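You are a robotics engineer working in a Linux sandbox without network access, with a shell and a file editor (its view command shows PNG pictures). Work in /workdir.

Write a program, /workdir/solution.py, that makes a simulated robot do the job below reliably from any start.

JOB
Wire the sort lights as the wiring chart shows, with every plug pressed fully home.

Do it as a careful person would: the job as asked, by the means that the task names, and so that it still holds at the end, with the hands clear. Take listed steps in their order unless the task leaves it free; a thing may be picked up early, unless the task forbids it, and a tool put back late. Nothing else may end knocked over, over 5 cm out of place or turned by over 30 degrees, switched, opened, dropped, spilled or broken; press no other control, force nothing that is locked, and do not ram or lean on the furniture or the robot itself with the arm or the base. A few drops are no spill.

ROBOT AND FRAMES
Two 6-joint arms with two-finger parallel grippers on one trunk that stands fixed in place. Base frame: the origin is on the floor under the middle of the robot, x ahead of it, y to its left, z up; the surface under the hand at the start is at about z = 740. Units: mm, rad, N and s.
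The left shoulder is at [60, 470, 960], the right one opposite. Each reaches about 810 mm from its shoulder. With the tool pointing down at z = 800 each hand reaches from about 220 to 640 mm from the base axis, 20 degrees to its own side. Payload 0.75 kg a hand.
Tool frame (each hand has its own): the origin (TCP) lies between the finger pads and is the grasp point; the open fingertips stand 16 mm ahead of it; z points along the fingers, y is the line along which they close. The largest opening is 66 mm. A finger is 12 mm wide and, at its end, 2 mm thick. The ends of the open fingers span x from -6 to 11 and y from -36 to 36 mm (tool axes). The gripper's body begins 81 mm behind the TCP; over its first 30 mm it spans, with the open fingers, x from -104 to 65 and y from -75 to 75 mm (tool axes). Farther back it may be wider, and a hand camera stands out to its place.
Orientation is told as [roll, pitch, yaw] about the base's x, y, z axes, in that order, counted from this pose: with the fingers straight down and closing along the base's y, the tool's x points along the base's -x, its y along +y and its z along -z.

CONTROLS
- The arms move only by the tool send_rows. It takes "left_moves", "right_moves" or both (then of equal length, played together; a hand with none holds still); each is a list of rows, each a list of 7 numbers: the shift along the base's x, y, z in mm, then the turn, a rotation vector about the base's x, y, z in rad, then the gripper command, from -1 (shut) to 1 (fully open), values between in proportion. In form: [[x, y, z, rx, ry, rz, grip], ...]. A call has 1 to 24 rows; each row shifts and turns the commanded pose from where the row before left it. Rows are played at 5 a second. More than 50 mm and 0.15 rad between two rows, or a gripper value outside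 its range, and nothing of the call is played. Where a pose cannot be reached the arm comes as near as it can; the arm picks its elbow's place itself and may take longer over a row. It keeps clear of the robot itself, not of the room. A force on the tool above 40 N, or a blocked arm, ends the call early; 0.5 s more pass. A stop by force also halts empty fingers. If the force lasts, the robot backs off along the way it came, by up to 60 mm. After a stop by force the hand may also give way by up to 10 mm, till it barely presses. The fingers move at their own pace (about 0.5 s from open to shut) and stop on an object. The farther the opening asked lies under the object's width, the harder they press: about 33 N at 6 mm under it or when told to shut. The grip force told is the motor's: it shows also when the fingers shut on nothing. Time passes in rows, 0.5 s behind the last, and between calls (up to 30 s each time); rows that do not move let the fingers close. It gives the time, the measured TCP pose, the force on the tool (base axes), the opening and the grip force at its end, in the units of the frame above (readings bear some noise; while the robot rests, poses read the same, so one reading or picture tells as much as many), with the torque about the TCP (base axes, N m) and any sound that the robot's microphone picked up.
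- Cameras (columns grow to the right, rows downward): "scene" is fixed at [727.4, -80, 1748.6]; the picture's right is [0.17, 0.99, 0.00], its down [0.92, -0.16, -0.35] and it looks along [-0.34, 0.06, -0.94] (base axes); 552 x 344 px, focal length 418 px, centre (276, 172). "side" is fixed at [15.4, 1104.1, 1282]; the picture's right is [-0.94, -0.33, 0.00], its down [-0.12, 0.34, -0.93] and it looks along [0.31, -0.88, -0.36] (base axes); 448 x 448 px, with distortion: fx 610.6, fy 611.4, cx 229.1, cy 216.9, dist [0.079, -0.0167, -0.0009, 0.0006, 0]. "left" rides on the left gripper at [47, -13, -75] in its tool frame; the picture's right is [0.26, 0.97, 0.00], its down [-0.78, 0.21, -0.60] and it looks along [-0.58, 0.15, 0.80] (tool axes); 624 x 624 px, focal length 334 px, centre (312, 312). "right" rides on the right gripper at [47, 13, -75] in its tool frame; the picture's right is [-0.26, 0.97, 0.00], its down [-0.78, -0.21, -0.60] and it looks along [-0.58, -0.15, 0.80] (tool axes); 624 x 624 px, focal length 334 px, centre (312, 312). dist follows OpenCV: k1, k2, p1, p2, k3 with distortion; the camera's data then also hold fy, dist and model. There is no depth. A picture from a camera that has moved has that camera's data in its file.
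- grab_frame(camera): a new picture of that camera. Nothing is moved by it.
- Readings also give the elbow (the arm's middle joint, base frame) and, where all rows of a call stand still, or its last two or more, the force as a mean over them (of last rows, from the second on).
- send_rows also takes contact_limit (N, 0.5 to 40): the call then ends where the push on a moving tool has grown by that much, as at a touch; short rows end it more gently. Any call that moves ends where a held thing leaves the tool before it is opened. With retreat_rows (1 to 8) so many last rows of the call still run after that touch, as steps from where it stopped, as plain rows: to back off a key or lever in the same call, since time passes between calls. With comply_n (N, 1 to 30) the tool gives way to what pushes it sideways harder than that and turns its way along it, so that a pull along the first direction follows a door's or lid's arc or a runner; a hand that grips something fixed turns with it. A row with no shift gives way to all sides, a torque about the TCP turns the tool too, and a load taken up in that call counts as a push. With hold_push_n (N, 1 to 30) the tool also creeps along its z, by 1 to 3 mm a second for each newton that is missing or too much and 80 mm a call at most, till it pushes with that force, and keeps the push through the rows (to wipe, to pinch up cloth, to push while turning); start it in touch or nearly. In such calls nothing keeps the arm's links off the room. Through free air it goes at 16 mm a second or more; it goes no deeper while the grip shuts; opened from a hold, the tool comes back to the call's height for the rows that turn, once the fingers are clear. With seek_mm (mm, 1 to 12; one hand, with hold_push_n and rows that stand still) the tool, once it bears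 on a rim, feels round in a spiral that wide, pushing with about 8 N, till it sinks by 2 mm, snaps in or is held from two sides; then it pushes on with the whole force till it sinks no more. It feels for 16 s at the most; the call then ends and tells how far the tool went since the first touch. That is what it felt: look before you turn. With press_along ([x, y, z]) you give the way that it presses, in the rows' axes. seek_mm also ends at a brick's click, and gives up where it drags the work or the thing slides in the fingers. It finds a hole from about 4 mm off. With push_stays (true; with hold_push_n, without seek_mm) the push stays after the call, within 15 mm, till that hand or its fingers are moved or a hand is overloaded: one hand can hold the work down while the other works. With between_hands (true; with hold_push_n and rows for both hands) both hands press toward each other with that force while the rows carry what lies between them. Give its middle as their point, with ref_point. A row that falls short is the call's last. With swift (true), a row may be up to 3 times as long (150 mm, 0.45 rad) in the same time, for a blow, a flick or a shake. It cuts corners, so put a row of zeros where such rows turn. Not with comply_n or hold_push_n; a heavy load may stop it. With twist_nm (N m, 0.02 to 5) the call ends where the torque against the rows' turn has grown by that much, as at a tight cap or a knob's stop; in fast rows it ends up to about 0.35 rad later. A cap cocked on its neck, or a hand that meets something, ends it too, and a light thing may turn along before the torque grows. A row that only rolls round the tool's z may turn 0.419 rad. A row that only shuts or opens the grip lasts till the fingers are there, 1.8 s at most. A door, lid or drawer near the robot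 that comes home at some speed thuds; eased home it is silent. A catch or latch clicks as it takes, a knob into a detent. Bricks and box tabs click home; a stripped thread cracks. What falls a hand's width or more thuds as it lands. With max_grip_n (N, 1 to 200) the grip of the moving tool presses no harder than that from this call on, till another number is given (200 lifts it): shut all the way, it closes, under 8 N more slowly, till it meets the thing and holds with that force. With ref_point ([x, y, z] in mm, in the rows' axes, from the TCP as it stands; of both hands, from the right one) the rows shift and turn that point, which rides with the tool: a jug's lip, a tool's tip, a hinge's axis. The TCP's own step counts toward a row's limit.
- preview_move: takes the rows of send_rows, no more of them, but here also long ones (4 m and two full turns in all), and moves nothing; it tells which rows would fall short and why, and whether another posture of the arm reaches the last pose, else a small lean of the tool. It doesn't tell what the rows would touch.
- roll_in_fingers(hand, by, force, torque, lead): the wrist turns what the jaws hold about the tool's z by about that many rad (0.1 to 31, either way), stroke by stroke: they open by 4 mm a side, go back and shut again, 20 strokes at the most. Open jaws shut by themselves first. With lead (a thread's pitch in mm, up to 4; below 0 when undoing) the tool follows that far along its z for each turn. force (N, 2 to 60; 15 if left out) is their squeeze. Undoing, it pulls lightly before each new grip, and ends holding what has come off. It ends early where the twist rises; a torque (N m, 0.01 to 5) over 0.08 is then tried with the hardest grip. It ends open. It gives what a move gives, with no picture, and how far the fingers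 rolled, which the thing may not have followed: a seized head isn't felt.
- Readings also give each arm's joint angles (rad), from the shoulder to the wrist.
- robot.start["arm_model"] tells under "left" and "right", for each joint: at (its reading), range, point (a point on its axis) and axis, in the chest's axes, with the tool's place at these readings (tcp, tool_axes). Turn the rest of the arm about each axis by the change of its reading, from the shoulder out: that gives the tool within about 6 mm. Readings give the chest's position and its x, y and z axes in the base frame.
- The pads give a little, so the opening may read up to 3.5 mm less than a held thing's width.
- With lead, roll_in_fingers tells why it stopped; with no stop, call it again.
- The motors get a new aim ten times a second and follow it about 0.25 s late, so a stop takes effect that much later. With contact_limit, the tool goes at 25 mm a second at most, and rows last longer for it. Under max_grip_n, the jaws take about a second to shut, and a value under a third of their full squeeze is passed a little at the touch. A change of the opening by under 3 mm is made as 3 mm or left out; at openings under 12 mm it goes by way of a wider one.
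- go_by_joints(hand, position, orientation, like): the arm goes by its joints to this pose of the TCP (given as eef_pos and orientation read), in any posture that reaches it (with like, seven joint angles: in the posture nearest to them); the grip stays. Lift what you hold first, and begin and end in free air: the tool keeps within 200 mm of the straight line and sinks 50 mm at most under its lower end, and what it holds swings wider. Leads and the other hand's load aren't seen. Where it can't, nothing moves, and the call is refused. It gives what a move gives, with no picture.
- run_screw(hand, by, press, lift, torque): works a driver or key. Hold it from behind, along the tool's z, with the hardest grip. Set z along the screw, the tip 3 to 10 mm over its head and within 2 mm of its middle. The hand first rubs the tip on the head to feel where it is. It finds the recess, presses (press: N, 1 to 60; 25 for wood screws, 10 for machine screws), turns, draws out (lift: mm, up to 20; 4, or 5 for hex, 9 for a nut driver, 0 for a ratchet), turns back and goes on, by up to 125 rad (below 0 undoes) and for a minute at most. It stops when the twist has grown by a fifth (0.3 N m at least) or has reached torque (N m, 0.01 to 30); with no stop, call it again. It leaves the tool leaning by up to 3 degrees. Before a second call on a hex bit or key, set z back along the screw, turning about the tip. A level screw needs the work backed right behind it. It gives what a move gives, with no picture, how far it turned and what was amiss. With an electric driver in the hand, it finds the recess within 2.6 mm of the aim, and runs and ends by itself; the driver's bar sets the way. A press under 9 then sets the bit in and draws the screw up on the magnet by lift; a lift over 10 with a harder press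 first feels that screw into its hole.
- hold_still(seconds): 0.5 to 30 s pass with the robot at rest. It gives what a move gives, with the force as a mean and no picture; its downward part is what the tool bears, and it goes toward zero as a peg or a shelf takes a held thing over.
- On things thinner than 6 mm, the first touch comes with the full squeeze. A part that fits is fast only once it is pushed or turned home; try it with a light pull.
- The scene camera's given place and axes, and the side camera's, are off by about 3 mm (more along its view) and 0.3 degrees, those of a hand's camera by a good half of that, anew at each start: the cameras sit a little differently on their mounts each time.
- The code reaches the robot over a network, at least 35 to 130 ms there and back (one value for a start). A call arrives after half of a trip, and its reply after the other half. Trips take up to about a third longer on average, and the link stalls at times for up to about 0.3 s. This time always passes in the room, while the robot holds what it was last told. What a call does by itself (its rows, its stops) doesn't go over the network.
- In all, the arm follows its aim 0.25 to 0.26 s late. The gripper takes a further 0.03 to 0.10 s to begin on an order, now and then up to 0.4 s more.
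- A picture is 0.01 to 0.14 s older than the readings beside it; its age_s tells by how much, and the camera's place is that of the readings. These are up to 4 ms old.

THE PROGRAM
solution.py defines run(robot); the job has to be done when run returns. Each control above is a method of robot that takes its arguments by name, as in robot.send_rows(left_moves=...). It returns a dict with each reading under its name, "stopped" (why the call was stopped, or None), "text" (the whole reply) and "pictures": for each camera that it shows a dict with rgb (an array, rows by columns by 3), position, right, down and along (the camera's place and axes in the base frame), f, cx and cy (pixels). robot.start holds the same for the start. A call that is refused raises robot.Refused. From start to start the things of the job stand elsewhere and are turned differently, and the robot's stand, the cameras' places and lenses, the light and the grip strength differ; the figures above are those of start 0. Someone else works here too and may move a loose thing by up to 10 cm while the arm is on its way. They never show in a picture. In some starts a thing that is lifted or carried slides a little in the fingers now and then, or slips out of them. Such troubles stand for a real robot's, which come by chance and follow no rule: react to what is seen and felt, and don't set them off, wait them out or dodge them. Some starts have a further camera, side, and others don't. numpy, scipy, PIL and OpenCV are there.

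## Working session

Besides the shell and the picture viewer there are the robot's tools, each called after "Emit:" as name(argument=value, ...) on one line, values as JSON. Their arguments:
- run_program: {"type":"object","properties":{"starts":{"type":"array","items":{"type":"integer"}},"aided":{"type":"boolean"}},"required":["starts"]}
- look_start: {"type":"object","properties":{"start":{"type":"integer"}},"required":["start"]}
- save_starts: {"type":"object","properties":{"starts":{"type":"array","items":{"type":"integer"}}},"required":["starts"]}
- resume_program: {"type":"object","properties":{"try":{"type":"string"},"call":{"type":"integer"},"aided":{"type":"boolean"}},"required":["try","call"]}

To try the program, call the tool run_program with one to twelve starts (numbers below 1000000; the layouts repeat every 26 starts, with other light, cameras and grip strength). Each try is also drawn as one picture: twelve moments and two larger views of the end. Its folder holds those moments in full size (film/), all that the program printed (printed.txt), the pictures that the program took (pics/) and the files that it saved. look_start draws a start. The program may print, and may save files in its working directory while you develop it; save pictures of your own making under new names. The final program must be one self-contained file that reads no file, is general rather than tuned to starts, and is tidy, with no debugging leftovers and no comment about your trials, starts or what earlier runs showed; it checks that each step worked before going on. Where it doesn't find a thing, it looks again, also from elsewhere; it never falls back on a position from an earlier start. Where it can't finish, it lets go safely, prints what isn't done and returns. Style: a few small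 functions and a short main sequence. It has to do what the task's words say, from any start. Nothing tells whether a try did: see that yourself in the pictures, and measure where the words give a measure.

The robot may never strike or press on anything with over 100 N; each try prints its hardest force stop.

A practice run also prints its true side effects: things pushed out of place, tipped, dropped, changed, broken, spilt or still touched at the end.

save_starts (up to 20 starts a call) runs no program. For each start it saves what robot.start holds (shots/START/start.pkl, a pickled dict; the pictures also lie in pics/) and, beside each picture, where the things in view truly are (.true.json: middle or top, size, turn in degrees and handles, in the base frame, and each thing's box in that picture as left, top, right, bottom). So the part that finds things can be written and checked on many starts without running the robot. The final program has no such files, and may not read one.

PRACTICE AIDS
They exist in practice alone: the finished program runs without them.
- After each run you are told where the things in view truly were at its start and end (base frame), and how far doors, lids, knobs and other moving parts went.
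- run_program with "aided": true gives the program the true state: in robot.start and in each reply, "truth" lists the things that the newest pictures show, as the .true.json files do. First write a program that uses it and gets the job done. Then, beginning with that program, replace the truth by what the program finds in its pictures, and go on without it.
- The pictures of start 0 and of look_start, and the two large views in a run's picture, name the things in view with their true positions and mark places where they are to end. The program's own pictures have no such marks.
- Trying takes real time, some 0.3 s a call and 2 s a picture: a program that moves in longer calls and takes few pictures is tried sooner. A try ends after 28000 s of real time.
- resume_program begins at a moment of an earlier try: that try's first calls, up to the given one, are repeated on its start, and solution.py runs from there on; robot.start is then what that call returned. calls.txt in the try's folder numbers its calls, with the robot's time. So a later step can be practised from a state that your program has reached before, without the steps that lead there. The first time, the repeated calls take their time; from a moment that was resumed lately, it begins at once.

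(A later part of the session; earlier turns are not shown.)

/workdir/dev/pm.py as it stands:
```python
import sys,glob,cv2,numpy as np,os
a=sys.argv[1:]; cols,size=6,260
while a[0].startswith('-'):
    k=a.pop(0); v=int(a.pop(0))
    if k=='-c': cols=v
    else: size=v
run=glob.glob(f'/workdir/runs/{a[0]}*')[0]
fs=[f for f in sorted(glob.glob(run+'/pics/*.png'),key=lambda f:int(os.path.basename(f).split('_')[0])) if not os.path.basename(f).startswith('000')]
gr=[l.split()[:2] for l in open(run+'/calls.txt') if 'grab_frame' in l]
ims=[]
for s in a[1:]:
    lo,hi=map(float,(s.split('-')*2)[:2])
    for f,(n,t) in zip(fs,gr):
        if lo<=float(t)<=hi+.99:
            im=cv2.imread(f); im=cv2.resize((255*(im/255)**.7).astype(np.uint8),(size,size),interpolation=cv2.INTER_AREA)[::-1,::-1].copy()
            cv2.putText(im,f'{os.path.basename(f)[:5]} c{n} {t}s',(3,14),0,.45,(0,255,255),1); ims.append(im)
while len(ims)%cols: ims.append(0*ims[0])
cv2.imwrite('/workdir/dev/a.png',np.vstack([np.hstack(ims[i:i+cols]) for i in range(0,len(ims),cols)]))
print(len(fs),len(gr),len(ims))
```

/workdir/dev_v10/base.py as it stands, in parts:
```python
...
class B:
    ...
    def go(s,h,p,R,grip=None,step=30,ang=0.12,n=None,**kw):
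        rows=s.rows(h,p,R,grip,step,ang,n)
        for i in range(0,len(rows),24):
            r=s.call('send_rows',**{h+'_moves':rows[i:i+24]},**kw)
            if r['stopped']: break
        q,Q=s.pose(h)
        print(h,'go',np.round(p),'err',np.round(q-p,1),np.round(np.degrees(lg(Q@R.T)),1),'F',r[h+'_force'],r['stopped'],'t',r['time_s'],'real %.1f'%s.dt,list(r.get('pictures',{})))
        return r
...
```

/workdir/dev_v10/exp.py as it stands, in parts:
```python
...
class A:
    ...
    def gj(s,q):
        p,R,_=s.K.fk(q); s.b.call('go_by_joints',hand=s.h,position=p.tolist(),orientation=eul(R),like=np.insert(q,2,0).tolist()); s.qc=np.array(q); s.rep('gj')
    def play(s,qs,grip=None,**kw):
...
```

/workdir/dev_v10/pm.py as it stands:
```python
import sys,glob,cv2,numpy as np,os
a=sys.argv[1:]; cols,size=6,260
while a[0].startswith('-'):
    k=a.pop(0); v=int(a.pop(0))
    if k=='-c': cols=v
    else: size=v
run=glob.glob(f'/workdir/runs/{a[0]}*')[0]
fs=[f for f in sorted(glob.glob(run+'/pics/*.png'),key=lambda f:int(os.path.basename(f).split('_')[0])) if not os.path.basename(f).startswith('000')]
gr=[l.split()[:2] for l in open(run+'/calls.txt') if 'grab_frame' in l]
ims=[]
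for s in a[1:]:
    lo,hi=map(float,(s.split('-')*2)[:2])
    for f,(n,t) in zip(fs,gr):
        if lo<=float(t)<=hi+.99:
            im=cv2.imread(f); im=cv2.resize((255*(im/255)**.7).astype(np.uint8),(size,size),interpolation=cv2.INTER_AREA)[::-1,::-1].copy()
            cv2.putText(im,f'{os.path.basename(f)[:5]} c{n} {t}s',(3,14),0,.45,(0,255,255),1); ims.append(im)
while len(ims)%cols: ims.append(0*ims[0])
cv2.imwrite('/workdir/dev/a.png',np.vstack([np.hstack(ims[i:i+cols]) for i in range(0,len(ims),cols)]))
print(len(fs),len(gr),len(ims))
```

View /workdir/dev/a.png

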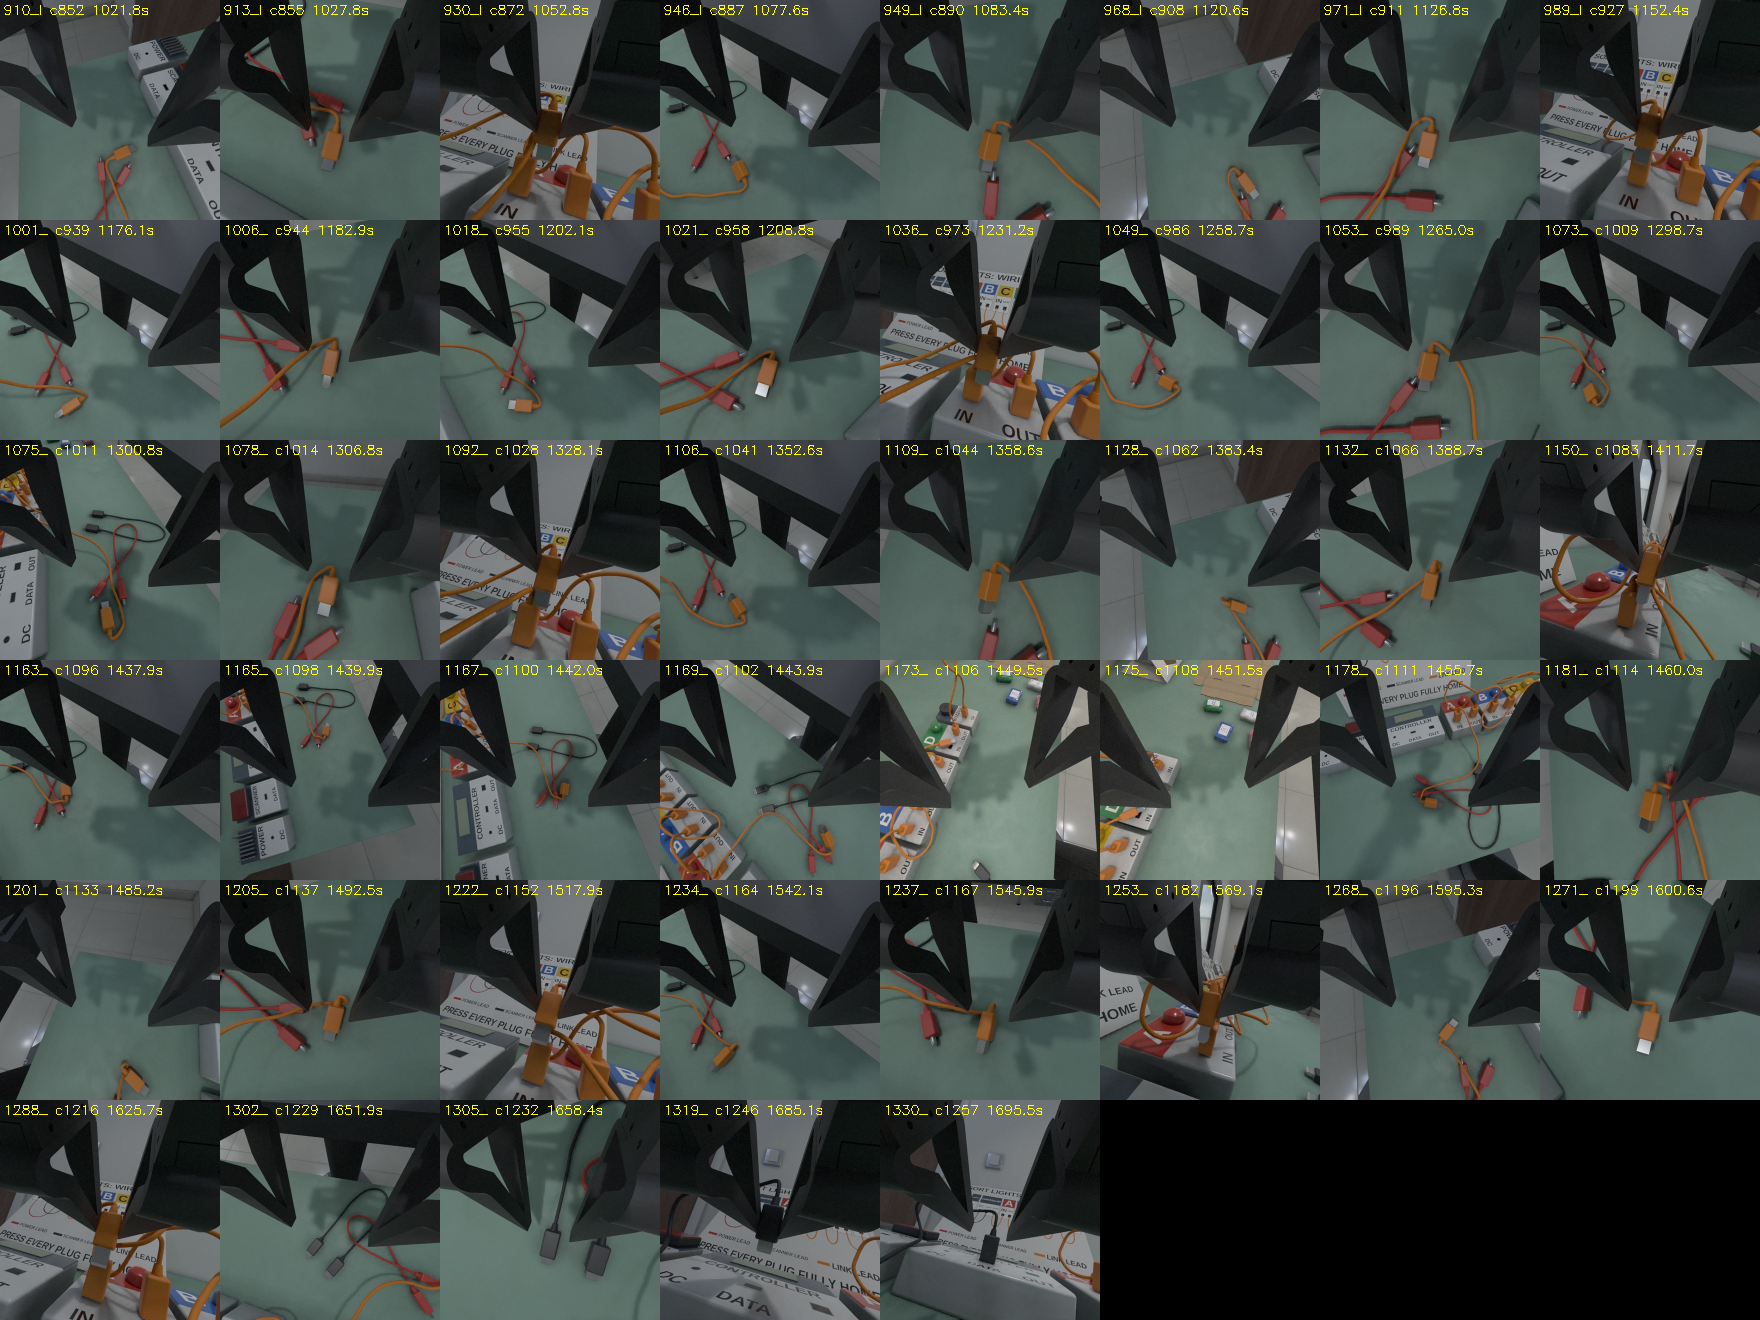

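```bash
cd /workdir/dev && python3 pm.py -c 3 -s 600 043_start204 776 802 826 848 873 896 915 919 943; sed -n '660,815p' ../runs/043_start204/calls.txt | tr '\n' ';' | sed 's/send_rows/r/g; s/go_by_joints/J/g; s/grab_frame/PIC/g'
```

```text
405 405 9
660 768.5 s r;661 768.6 s PIC;662 771.9 s J;663 772.9 s r;664 773.0 s PIC;665 775.6 s J;666 776.8 s r;667 776.9 s PIC;668 778.4 s r;669 779.4 s r;670 780.2 s r;671 781.0 s r;672 782.1 s r;673 783.4 s r;674 785.1 s r;675 788.5 s r;676 790.0 s r;677 791.6 s r;678 793.2 s r;679 794.4 s r;680 795.2 s r;681 796.4 s r;682 797.9 s J;683 798.9 s r;684 799.0 s PIC;685 801.0 s J;686 802.2 s r;687 802.3 s PIC;688 803.8 s r;689 804.8 s r;690 805.6 s r;691 806.4 s r;692 807.6 s r;693 808.6 s r;694 810.2 s r;695 812.0 s r;696 813.6 s r;697 815.2 s r;698 816.6 s r;699 817.8 s r;700 818.6 s r;701 819.8 s r;702 821.6 s J;703 822.6 s r;704 822.7 s PIC;705 825.0 s J;706 826.2 s r;707 826.3 s PIC;708 827.6 s r;709 828.6 s r;710 829.4 s r;711 830.4 s r;712 831.4 s r;713 833.3 s r;714 835.7 s r;715 836.9 s r;716 838.5 s r;717 840.3 s r;718 841.5 s r;719 842.3 s r;720 843.5 s r;721 844.7 s J;722 845.7 s r;723 845.8 s PIC;724 847.7 s J;725 848.7 s r;726 848.8 s PIC;727 850.0 s r;728 851.0 s r;729 851.8 s r;730 852.6 s r;731 853.4 s r;732 854.8 s r;733 855.8 s r;734 857.5 s r;735 859.7 s r;736 860.9 s r;737 862.5 s r;738 864.4 s r;739 865.6 s r;740 866.4 s r;741 867.6 s r;742 868.8 s J;743 869.8 s r;744 869.9 s PIC;745 871.7 s J;746 872.9 s r;747 873.0 s PIC;748 874.3 s r;749 875.3 s r;750 876.1 s r;751 877.3 s r;752 878.3 s r;753 880.0 s r;754 882.6 s r;755 883.8 s r;756 885.4 s r;757 887.3 s r;758 888.5 s r;759 889.3 s r;760 890.5 s r;761 891.7 s J;762 892.7 s r;763 892.8 s PIC;764 894.7 s J;765 895.9 s r;766 896.0 s PIC;767 897.2 s r;768 898.5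 s r;769 899.7 s r;770 900.7 s r;771 902.3 s r;772 904.9 s r;773 906.3 s r;774 907.9 s r;775 909.9 s r;776 911.1 s r;777 911.9 s r;778 913.1 s r;779 914.4 s J;780 915.3 s r;781 915.4 s PIC;782 917.8 s r;783 919.0 s r;784 919.1 s PIC;785 920.4 s r;786 921.4 s r;787 922.4 s r;788 923.4 s r;789 925.0 s r;790 927.8 s r;791 929.0 s r;792 930.6 s r;793 937.1 s r;794 938.3 s r;795 939.1 s r;796 940.3 s r;797 942.1 s J;798 943.7 s J;799 943.8 s PIC;800 945.7 s r;801 946.5 s r;802 947.7 s r;803 948.7 s r;804 949.7 s r;805 950.7 s r;806 953.0 s r;807 958.0 s r;808 959.6 s r;809 961.0 s r;810 962.2 s r;811 963.0 s r;812 964.2 s r;813 965.4 s J;814 966.8 s r;815 966.9 s PIC;
```

View /workdir/dev/a.png

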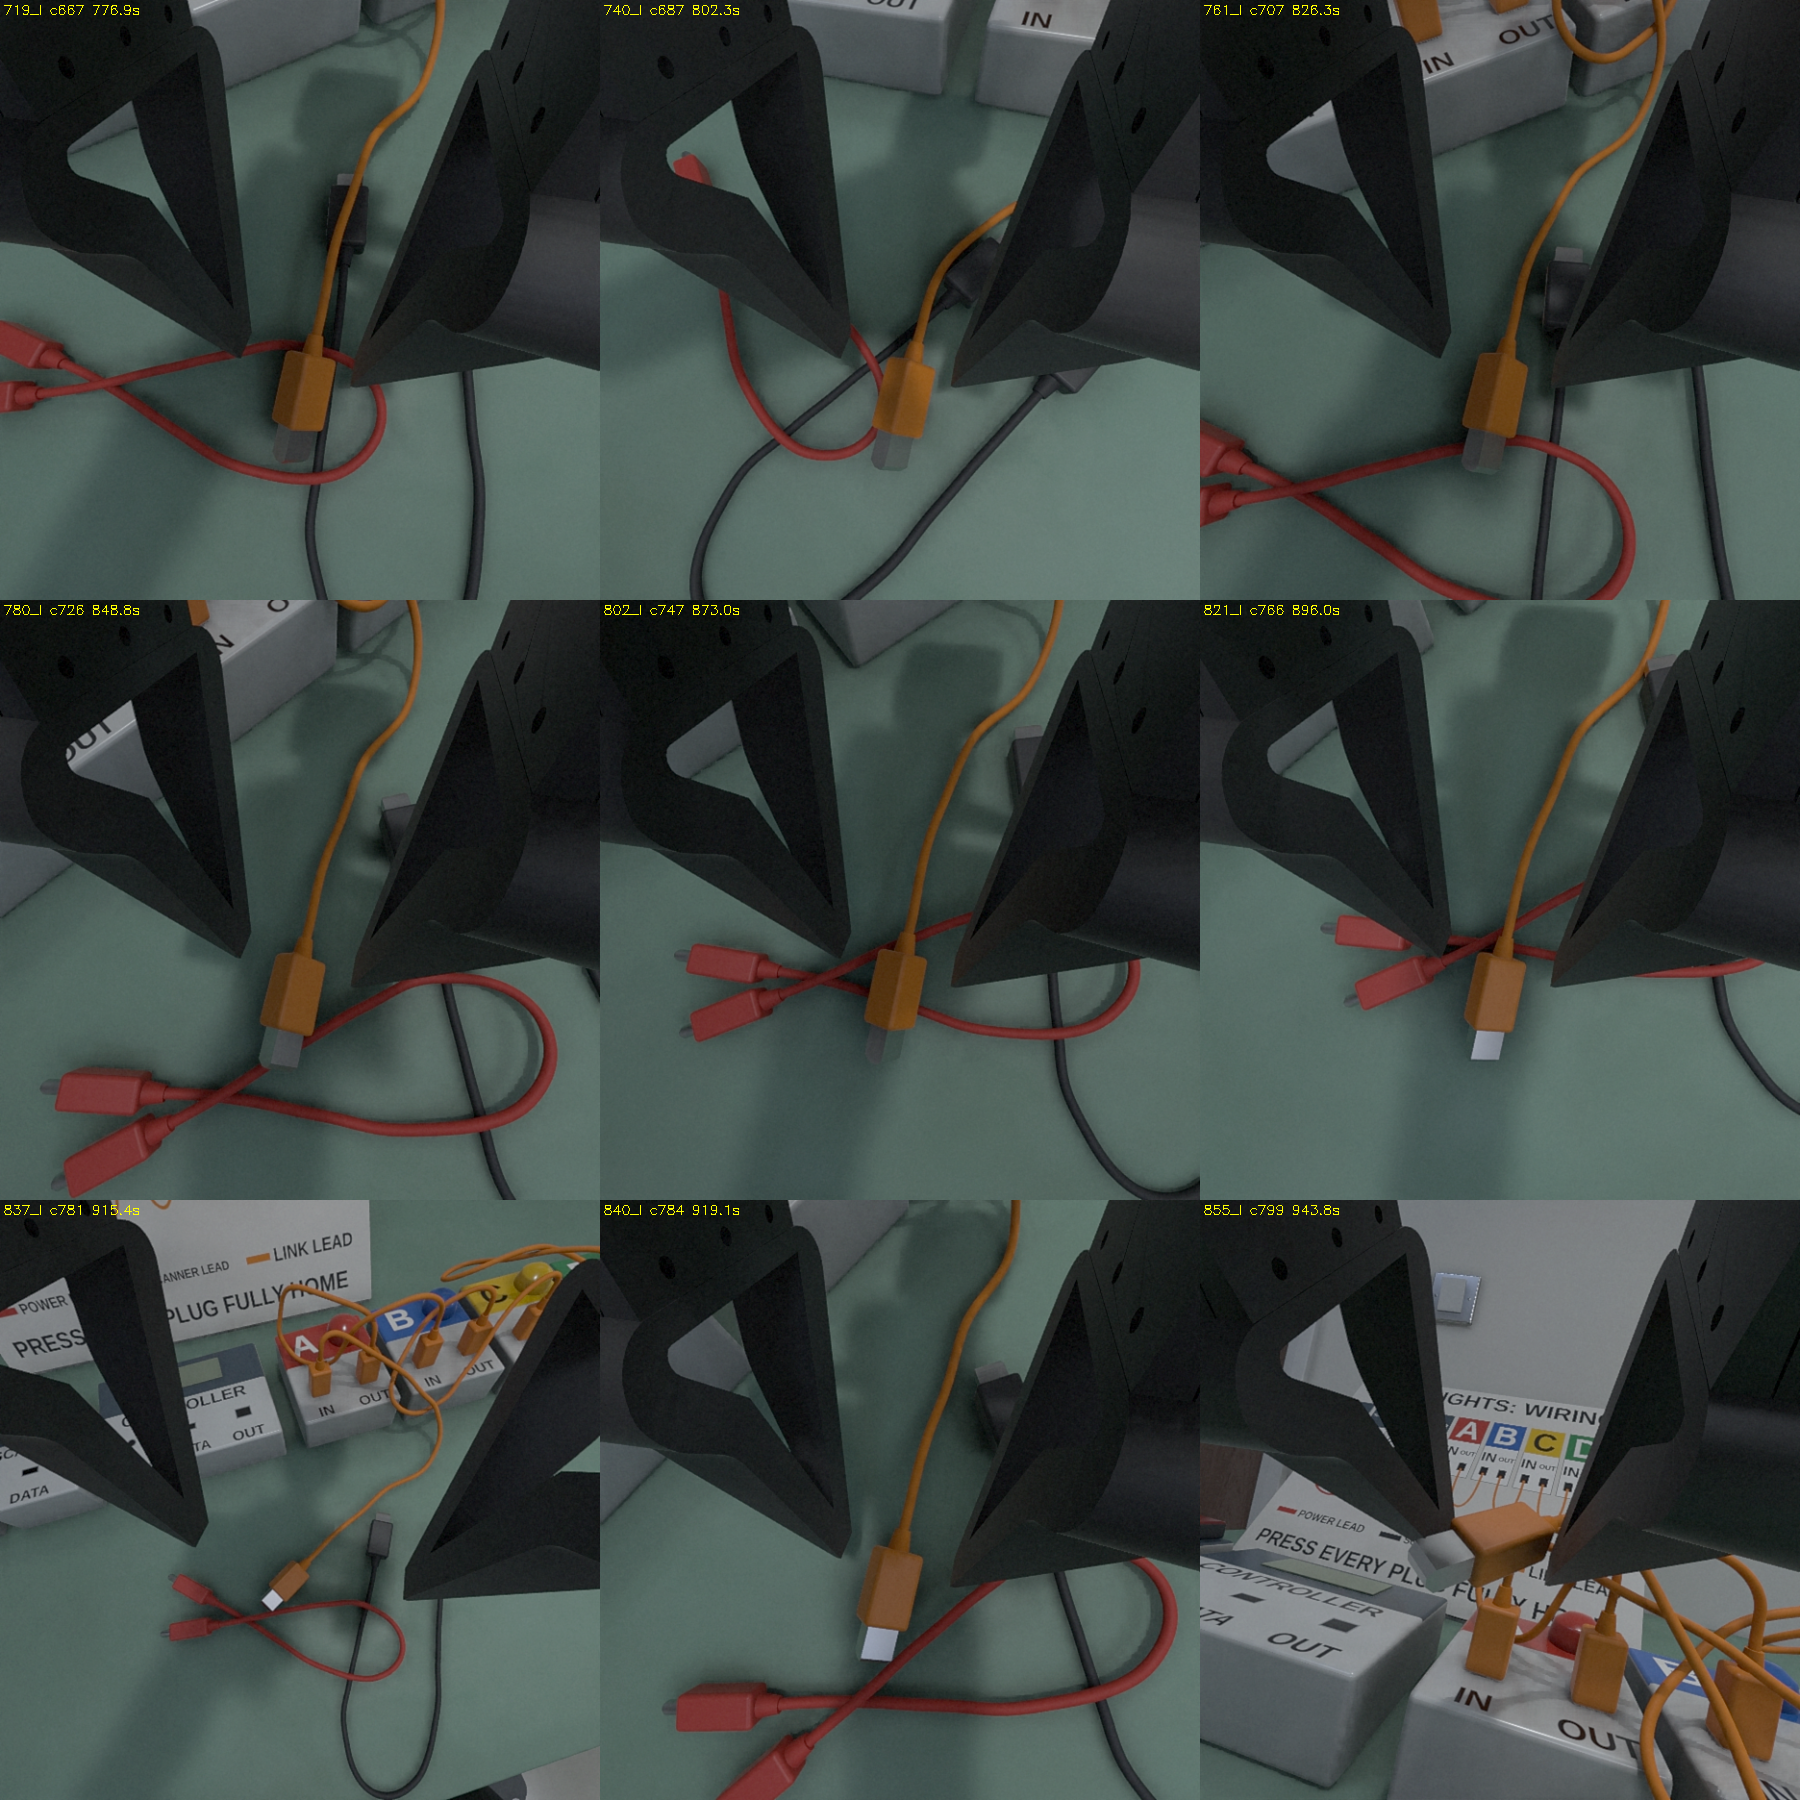

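```bash
cd /workdir/dev && python3 pm.py -c 8 -s 230 043_start204 2080-2900; grep -n "LOG" w_job.py | cut -c1-220 | head -40; grep -h -i "near\|took\|taken" ../runs/042_start148/log.txt | head -12
```

```text
405 405 96
97:        LOG('  merits', *[(round(merit(plug), 1), cord_end(cell, plug)) for plug in found], 'least', least)  # DEV
283:    LOG('near', found.score, found.middle(), describe(found), 'was', plug.middle(), describe(plug))  # DEV
332:        LOG('SPREAD', arm.opening, arm.pose()[0] - p, arm.reply[arm.side + '_force'])  # DEV
348:    LOG('picked', arm.opening, arm.reply[arm.side + '_grip_force'], taken.place, grasp.lean, np.degrees(np.arcsin(taken.axes[1, 0])), lean)  # DEV
421:    LOG('LAY DOWN', plug.middle(), describe(plug), describe(held.carried(*pose)))  # DEV
456:    LOG('held', found.score, (found.place - expected.place) @ expected.axes, np.degrees(turn_of(expected.axes.T @ found.axes)))  # DEV
466:    LOG('socket', name, view.place + back @ (place - seen_from) - place, np.degrees(view.change[3:]))  # DEV
486:        LOG('  probe', goal - socket, force, p + A @ tip - socket, np.degrees(turn_of(A @ R.T)), arm.reply[arm.side + '_force'], arm.snapped)  # DEV
534:    LOG('standing', name, plug.score, filled, plug.place - socket, np.degrees(turn_of(axes.T @ plug.axes)))  # DEV
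559:        LOG('  back', force, arm.pose()[0] + arm.pose()[1] @ FINGER_CORNER - back, arm.reply[arm.side + '_force'], arm.opening, arm.snapped)  # DEV
565:        LOG('  rock', size * way, arm.pose()[0] + arm.pose()[1] @ FINGER_CORNER - back, arm.reply[arm.side + '_force'], arm.opening, arm.snapped)  # DEV
591:            LOG('TROUBLE in press', trouble)  # DEV
607:            LOG('DRAW', pitch, yaw)  # DEV
609:    LOG('DRAW impossible', p, arm.q)  # DEV
624:        LOG('CARRY', name, turn, landing, 'Q' if edgewise(held) else '')  # DEV
633:        LOG('TROUBLE holding', __import__('sys').exc_info()[1], arm.opening)  # DEV
642:    LOG('SEATED', name, arm.reply['time_s'], *['PROUD'] * (name not in cell.home))  # DEV
668:        LOG('  pull', force, arm.pose()[0] - p, arm.reply[arm.side + '_force'], arm.opening)  # DEV
694:    LOG('PLAN', names, grasp.arm.side, grasp.lean, plug.middle(), describe(plug), plug.score, crowding(plug), grasp.posture, grasp.cost)  # DEV
703:    LOG('ANEW', name)  # DEV
715:    LOG('AGAIN', name)  # DEV
743:    LOG('TROUBLE', trouble)  # DEV
752:            LOG('WORK FREE', arm.side)  # DEV
KEEP 7 near
near 0.80 [408.3 -149.2 747.2] [-10.1 -2.4 0.4] was [408.4 -148.7 746.8] [-10.6 1.4 0.8]
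KEEP 13 near
near 0.79 [337.4 -123.4 748.4] [-162.0 -0.7 90.5] was [337.4 -123.8 749.7] [-163.2 5.6 90.0]
KEEP 15 near
near 0.67 [305.6 -159.3 752.6] [170.0 11.7 89.3] was [304.3 -161.9 750.3] [172.9 5.9 -12.4]
KEEP 20 near
near 0.78 [413.8 -244.6 745.6] [-9.4 0.1 -2.7] was [413.6 -245.0 748.7] [-9.3 3.1 5.8]
KEEP 30 near
near 0.78 [392.3 -199.0 749.1] [129.8 7.1 0.1] was [391.6 -199.9 750.3] [128.3 10.1 5.5]
KEEP 35 near
near 0.78 [378.8 -341.4 746.0] [-21.3 -1.4 -1.8] was [378.9 -341.4 747.7] [-21.3 -1.6 -2.3]
```

View /workdir/dev/a.png

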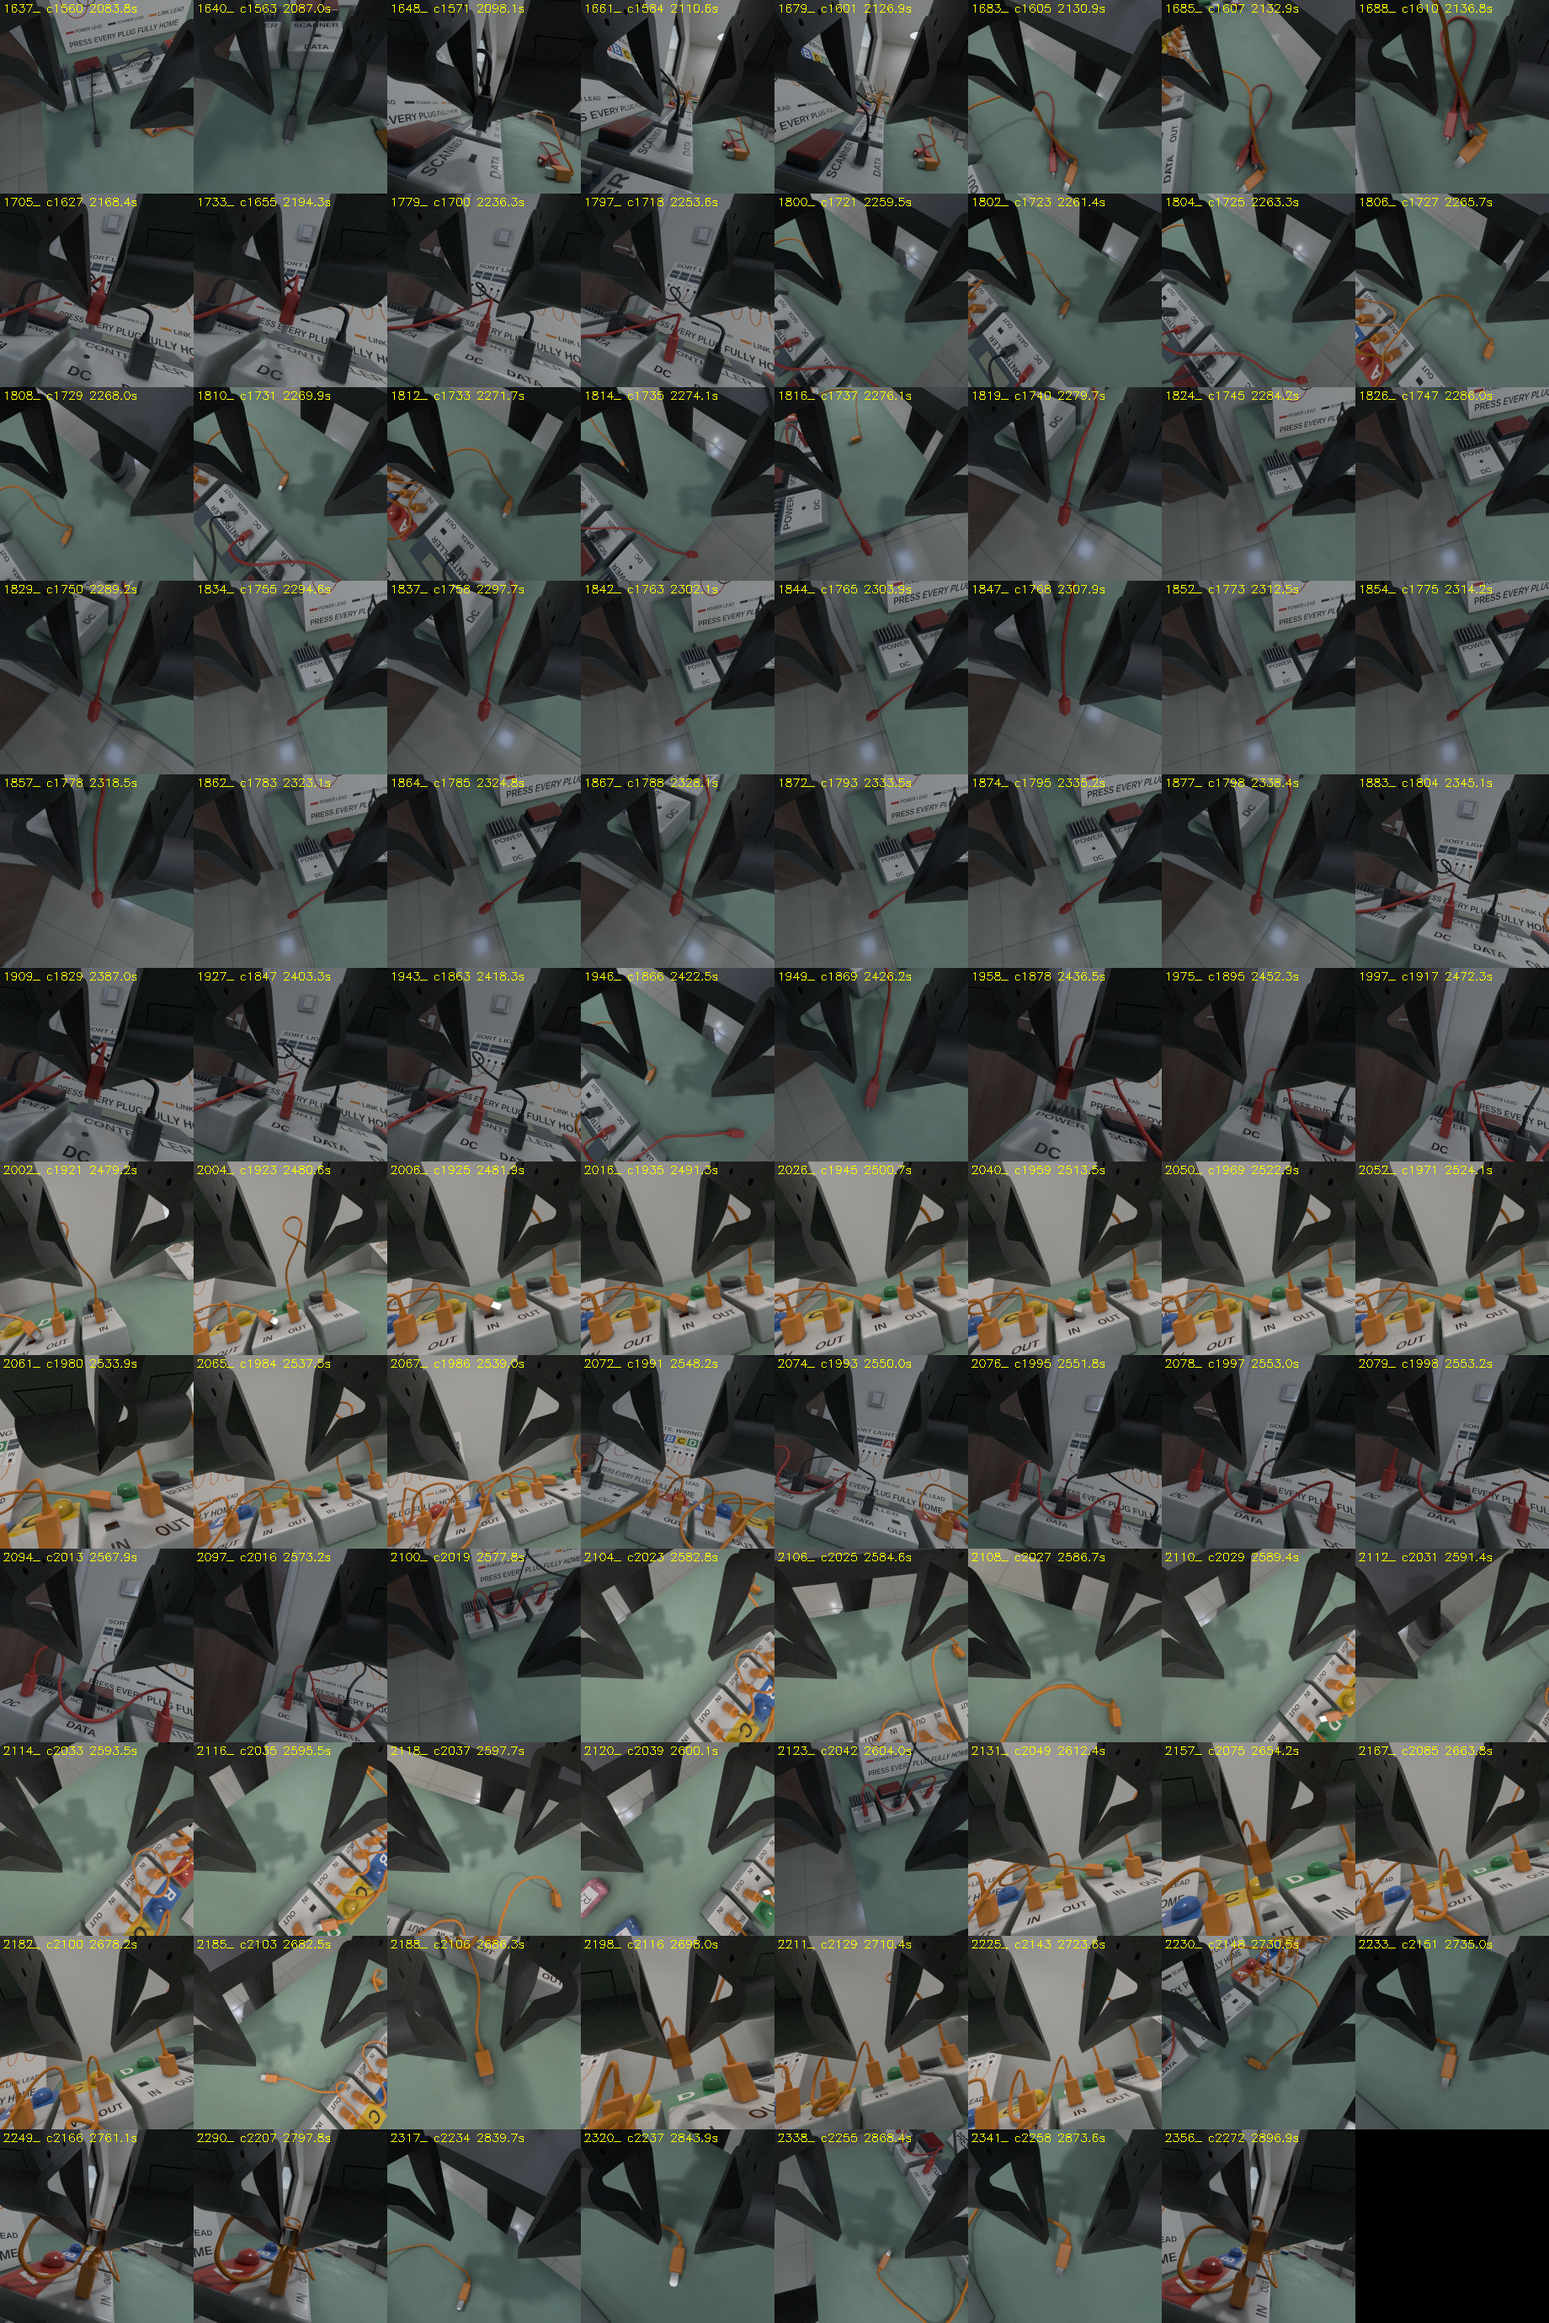

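```bash
cd /workdir/dev && grep -n "def describe" -A6 *.py | head -20; python3 - <<'E'
import glob,re
rows=[]
for f in sorted(glob.glob('/workdir/runs/0[34]*/log.txt')):
    if int(f.split('/')[3][:3])<33: continue
    last=None;kind=None
    for l in open(f):
        if l.startswith('PLAN'): kind='scanner' if 'DATA' in l else 'power' if 'DC' in l else 'link'; n=l.count("'")//2
        if l.startswith('near'):
            m=re.findall(r'\[([^\]]*)\]',l); last=(float(l.split()[1]),[float(x) for x in m[0].split()],[float(x) for x in m[1].split()])
        if l.startswith('picked') and last:
            rows.append((kind,last[2][2],last[2][1],last[1][2],last[0],float(l.split()[1]),f.split('/')[3],n)); last=None
import numpy as np
for kind,w,t in (('link',17,14),('scanner',18,13),('power',13,13)):
    print(kind)
    R=[r for r in rows if r[0]==kind]
    for lo in range(0,90,8):
        S=[r for r in R if lo<=abs((r[1]+90)%180-90)<lo+8]
        cro=sum(r[5]>w-0.2 for r in S); edge=sum(w>t and r[5]<(w+t)/2-1.3 for r in S)
        print(lo,len(S),'crooked',cro,'edge',edge,'flat',len(S)-cro-edge, [(round(r[1]),round(r[2]),round(r[3]),r[4],r[5]) for r in S] if 8<lo<72 else '')
E
```

```text
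w_plug.py:248:def describe(plug):  # DEV
w_plug.py-249-    return np.degrees([np.arctan2(plug.axes[1, 0], plug.axes[0, 0]), -np.arcsin(plug.axes[2, 0]), np.arctan2(plug.axes[2, 1], plug.axes[2, 2])])  # DEV
link
0 312 crooked 1 edge 6 flat 305 
8 14 crooked 1 edge 6 flat 7 
16 5 crooked 5 edge 0 flat 0 [(-18, 19, 753, 0.82, 19.1), (-16, 11, 753, 0.7, 19.6), (-20, 29, 760, 0.65, 20.5), (-18, 0, 748, 0.79, 18.5), (-24, 0, 750, 0.79, 19.9)]
24 0 crooked 0 edge 0 flat 0 []
32 4 crooked 4 edge 0 flat 0 [(38, 1, 750, 0.68, 20.5), (35, 2, 751, 0.67, 20.5), (144, -1, 753, 0.84, 20.5), (140, 1, 754, 0.72, 20.4)]
40 1 crooked 1 edge 0 flat 0 [(43, 4, 752, 0.69, 20.4)]
48 2 crooked 2 edge 0 flat 0 [(51, 5, 751, 0.78, 20.2), (49, -2, 751, 0.64, 19.8)]
56 8 crooked 5 edge 3 flat 0 [(59, -1, 749, 0.67, 13.2), (56, 0, 750, 0.67, 19.5), (57, 1, 750, 0.7, 19.4), (57, 18, 755, 0.77, 12.9), (121, 4, 753, 0.79, 19.2), (120, 6, 752, 0.7, 19.4), (122, 5, 752, 0.73, 19.6), (120, 30, 762, 0.74, 13.2)]
64 5 crooked 1 edge 3 flat 1 [(70, 21, 756, 0.65, 16.1), (69, -11, 752, 0.66, 18.9), (109, 0, 752, 0.79, 13.2), (72, 4, 752, 0.81, 13.0), (111, 4, 752, 0.75, 13.0)]
72 8 crooked 0 edge 7 flat 1 
80 19 crooked 0 edge 19 flat 0 
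88 109 crooked 0 edge 109 flat 0 
scanner
0 111 crooked 0 edge 11 flat 100 
8 4 crooked 1 edge 0 flat 3 
16 2 crooked 0 edge 0 flat 2 [(17, 0, 748, 0.64, 16.9), (16, -1, 751, 0.78, 17.0)]
24 0 crooked 0 edge 0 flat 0 []
32 0 crooked 0 edge 0 flat 0 []
40 0 crooked 0 edge 0 flat 0 []
48 0 crooked 0 edge 0 flat 0 []
56 0 crooked 0 edge 0 flat 0 []
64 2 crooked 1 edge 1 flat 0 [(115, 6, 753, 0.62, 20.1), (70, 1, 751, 0.75, 11.9)]
72 10 crooked 0 edge 9 flat 1 
80 10 crooked 0 edge 10 flat 0 
88 2 crooked 0 edge 2 flat 0 
power
0 69 crooked 0 edge 0 flat 69 
8 1 crooked 0 edge 0 flat 1 
16 1 crooked 0 edge 0 flat 1 [(22, 6, 752, 0.66, 11.9)]
24 3 crooked 2 edge 0 flat 1 [(26, 2, 751, 0.71, 16.1), (26, 2, 751, 0.79, 11.8), (30, 2, 751, 0.71, 16.8)]
32 0 crooked 0 edge 0 flat 0 []
40 0 crooked 0 edge 0 flat 0 []
48 0 crooked 0 edge 0 flat 0 []
56 0 crooked 0 edge 0 flat 0 []
64 0 crooked 0 edge 0 flat 0 []
72 0 crooked 0 edge 0 flat 0 
80 0 crooked 0 edge 0 flat 0 
88 0 crooked 0 edge 0 flat 0 
```

```bash
cd /workdir/dev && cat devlog.py; sed -n 275,352p w_job.py; cat ../runs/043_start204/pics/719_left.json; ls *.py
```

```text
import numpy as np, pickle, copy, os
_f=[None]; _n=[0]
def fmt(a):
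    if isinstance(a,np.ndarray): return '['+' '.join(('%.3f' if np.abs(a).max()<.3 else '%.2f' if np.abs(a).max()<5 else '%.1f')%v for v in a.ravel())+']'
    if isinstance(a,(float,np.floating)): return '%.2f'%a
    return str(a)
def LOG(*a):
    if os.environ.get('OFFLINE'):
        if os.environ['OFFLINE']=='v': print(*map(fmt,a))
        return
    if _f[0] is None: _f[0]=open('log.txt','w')
    print(*map(fmt,a),file=_f[0],flush=True)
def KEEP(tag,view,**kw):
    if os.environ.get('OFFLINE'): return
    import cv2
    _n[0]+=1; os.makedirs('keep',exist_ok=True); d={k:v for k,v in view.__dict__.items() if k not in('rgb','free','masks','log')}
    d['png']=cv2.imencode('.png',view.rgb.astype(np.uint8))[1]; d['freepng']=cv2.imencode('.png',view.free)[1]
    D=lambda u:{a:b for a,b in u.__dict__.items() if a in('kind','place','axes','score','crowding','ground')}
    kw={k:(D(v) if hasattr(v,'kind') else [D(u) for u in v] if isinstance(v,list) else v) for k,v in kw.items()}
    pickle.dump((tag,d,kw),open('keep/%03d_%s.pkl'%(_n[0],tag),'wb')); LOG('KEEP',_n[0],tag)

# ---- checkpoints: CHECK(cell,tag,**locals) ; resume with dev/resume.txt = run folder name
_G={}; _calls=[0]
def _rec(*a):
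    with open('record.pkl','ab') as f: _P(f).dump(a)
class Counted:
    def __init__(s,r):
        s.__dict__['r']=r; np.random.seed(1)
        if os.path.exists('/workdir/dev/record'): _rec('start',None,dict(r.start))
    def __getattr__(s,k):
        v=getattr(s.r,k)
        if k in('send_rows','go_by_joints','grab_frame','hold_still','preview_move'):
            def f(**kw):
                _calls[0]+=1
                if not os.path.exists('/workdir/dev/record'): return v(**kw)
                try: r=v(**kw)
                except s.r.Refused as e: _rec(k,kw,str(e)); raise
                _rec(k,kw,{a:b for a,b in r.items() if a!='pictures' or k=='grab_frame'}); return r
            return f
        return v
def _rebuild(name): c=_G[name]; return c.__new__(c)
def _grasp(t): return _G['Grasp'](*t)
def _unpng(b):
    import cv2; return cv2.imdecode(b,-1)
def _unpngf(b): return _unpng(b).astype(np.float32)
class _P(pickle.Pickler):
    def persistent_id(s,o): return 'robot' if isinstance(o,Counted) else None
    def reducer_override(s,o):
        import cv2
        if type(o).__name__=='Grasp' and not isinstance(o,type): return _grasp,(tuple(o),)
        if type(o).__name__ in('Cell','Arm','Survey','Plug','View') and not isinstance(o,type):
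            d=dict(o.__dict__)
            if 'masks' in d: d['masks']={}
            if 'reply' in d: d['reply']={k:v for k,v in d['reply'].items() if k!='pictures'}
            return _rebuild,(type(o).__name__,),d
        if isinstance(o,np.ndarray) and o.shape[:2]==(624,624): return (_unpngf if o.dtype==np.float32 else _unpng),(cv2.imencode('.png',o.astype(np.uint8))[1],)
        return NotImplemented
def CHECK(cell,tag,**kw):
    if os.environ.get('OFFLINE'): return
    os.makedirs('check',exist_ok=True)
    _P(open('check/%04d_%s.pkl'%(_calls[0],tag),'wb')).dump((tag,cell,kw)); LOG('CHECK',_calls[0],tag,max(a.reply['time_s'] for a in cell.arms))
def LOADCHECK(path,G,robot=None):
    _G.update(G); u=pickle.Unpickler(open(path,'rb')); u.persistent_load=lambda _:robot
    return u.load()
def RESUME(robot,G):
    import glob
    if robot.start.get('time_s',1)==0: return None
    run,call=open('/workdir/dev/resume.txt').read().split()[:2]
    tag,cell,kw=LOADCHECK(glob.glob(f'/workdir/runs/{run}*/check/{int(call):04d}_*')[-1],G,robot); _calls[0]=int(call); LOG('RESUMED',run,call,tag)
    if os.path.exists('/workdir/dev/after.py'):
        H=dict(G); H.update(kw); H['cell']=cell; exec(open('/workdir/dev/after.py').read(),H)
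        if H.get('END'): raise SystemExit
    return cell

def found_again(view, plug):
    """The plug as a near view shows it, which may be some way from where it was expected."""
    found, span = fit_lying([plug.view, view], plug), np.arange(-60, 60, 1.5)
    if found.score < 0.62:
        spotted = spot_plugs(view, plug.kind, plug.middle()[0] + span, plug.middle()[1] + span)
        found = max([found] + [fit_lying([view], seen) for seen in spotted if same_place(seen, plug, 22)], key=SCORE)
    KEEP('near', view, plug=found, before=plug)  # DEV
    LOG('near', found.score, found.middle(), describe(found), 'was', plug.middle(), describe(plug))  # DEV
    if found.score < 0.45 or not same_place(found, plug, 22) or unit(found.axes[:2, 0]) @ unit(plug.axes[:2, 0]) < 0.93:
        raise Trouble('the plug is not where it was seen')
    return found


def hemmed_in(cell, plug):
    """Whether a plug lies among the cords that hang from the units."""
    beside = np.array([(a, BODY[plug.kind][1] / 2 + b, 0) for a in range(-17, 8, 2) for b in (4, 6, 8, 10)])
    sides = plug.middle() + np.array([beside, beside * [1, -1, 1]]) @ plug.level_axes().T
    cords = sample(lead_mask(plug.view, 'link'), plug.view.project(sides)).mean(1).max()
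    return cell.survey.state[0] - plug.middle()[0] < 80 and cords > 0.15


def come_near(cell, grasp, names):
    """Look at the plug from just above it, and amend the grasp by what that shows."""
    def cost(other):
        on_side = plug.kind != 'power' and abs(plug.axes[2, 1]) > 0.75
        useless = not any(entries(cell, arm, held_pose(plug.kind, other.lean, on_side), names))
        return other.cost + abs(other.lean - grasp.lean) / 5 + 5 * useless

    arm, opening = grasp.arm, BODY[grasp.plug.kind][1] + 18
    near = arm.solve(*drawn_back(grasp.pose, 32, 6), grasp.posture)
    high = arm.solve(*drawn_back(grasp.pose, 50, 45), grasp.posture)
    cell.go(arm, near if high is None or np.abs(high - near).max() > 1 else high)
    arm.grip = opening / 33 - 1
    arm.travel(arm.swing(arm.q, near))
    if abs(arm.opening - opening) > 4:
        arm.set_opening(opening)
    plug = found_again(cell.picture(arm), grasp.plug)
    if len(names) == 1 and hemmed_in(cell, plug) and apart_from([plug], [old.plug for old in cell.tried[-6:]], 25):
        raise Lost('the plug lies among the cords of other leads')
    options = [other for other in grasps(cell, plug, arm) if arm.straight(arm.q, *drawn_back(other.pose, 22))]
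    if not options:
        raise Trouble('the hand cannot take the plug as it lies')
    return min(options, key=cost)


def descend(arm, p, R):
    """Bring the open fingers down round a lying plug; one that lands on something else is spread to wipe it aside."""
    floor = BENCH - 16 * R[2, 2] + 6 * abs(R[2, 0])
    p = np.r_[p[:2], max(p[2], floor)]
    arm.line(p - 22 * R[:, 2], R, 8)
    arm.line(p - 12 * R[:, 2], R, 6)
    arm.settle(0 * Z, p - 9 * R[:, 2], R, 1.3, 3)
    try:
        arm.line(p - (1.5 if p[2] < floor + 1.5 else 0) * Z, R, 4)
    except Trouble as trouble:
        arm.set_opening(min(arm.opening + 30, 66))
        LOG('SPREAD', arm.opening, arm.pose()[0] - p, arm.reply[arm.side + '_force'])  # DEV
        raise Trouble('the fingers do not come down beside the plug') from trouble


def pick(cell, grasp, names):
    """Take a plug, and tell how it sits in the fingers."""
    arm, (_, width, thickness) = grasp.arm, BODY[grasp.plug.kind]
    try:
        grasp = come_near(cell, grasp, names)
    finally:
        cell.tried.append(grasp)
    descend(arm, *grasp.pose)
    p, R = arm.pose()
    arm.set_opening(0)
    taken = grasp.plug.carried(-R.T @ p, R.T)
    lean = np.degrees(np.arctan2(taken.axes[0, 0], taken.axes[2, 0]))
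    LOG('picked', arm.opening, arm.reply[arm.side + '_grip_force'], taken.place, grasp.lean, np.degrees(np.arcsin(taken.axes[1, 0])), lean)  # DEV
    if not thickness - 3.5 < arm.opening < np.hypot(width, thickness) + 2:
        raise Trouble('the fingers do not hold the plug')
    held = held_pose(taken.kind, lean, width > thickness and arm.opening < (width + thickness) / 2 - 1.3)
    held.place = taken.place * [1, 0, 1]
{"position": [353.7, 103.4, 880.3], "right": [0.4048, 0.9081, 0.1072], "down": [0.8704, -0.4187, 0.2592], "along": [0.2804, -0.0116, -0.9598], "f": 333.5, "cx": 312.0, "cy": 312.0, "age_s": 0.093}base.py
build.py
c0.py
cal0.py
cal1.py
dev_err.py
devlog.py
e1.py
e2.py
e3.py
ed.py
exp.py
k.py
kin.py
mont.py
ortho.py
p.py
plot.py
pm.py
replay.py
rowfit0.py
st2.py
st3.py
st4.py
st5.py
st6.py
st7.py
st8.py
t_c.py
t_cal.py
t_chart.py
t_col.py
t_cr.py
t_dep.py
t_df.py
t_fill.py
t_flip.py
t_h.py
t_h2.py
t_held.py
t_hp.py
t_keep.py
t_land.py
t_land2.py
t_lay.py
t_len.py
t_m.py
t_mer.py
t_near.py
t_near2.py
t_ov.py
t_pb.py
t_pr.py
t_q.py
t_reach.py
t_rec.py
t_reg.py
t_rest.py
t_rev.py
t_row.py
t_sc.py
t_sc2.py
t_smoke.py
t_spot.py
t_spot2.py
t_stand.py
t_v.py
t_z.py
v.py
w_arm.py
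w_cell.py
w_eye.py
w_job.py
w_plug.py
```

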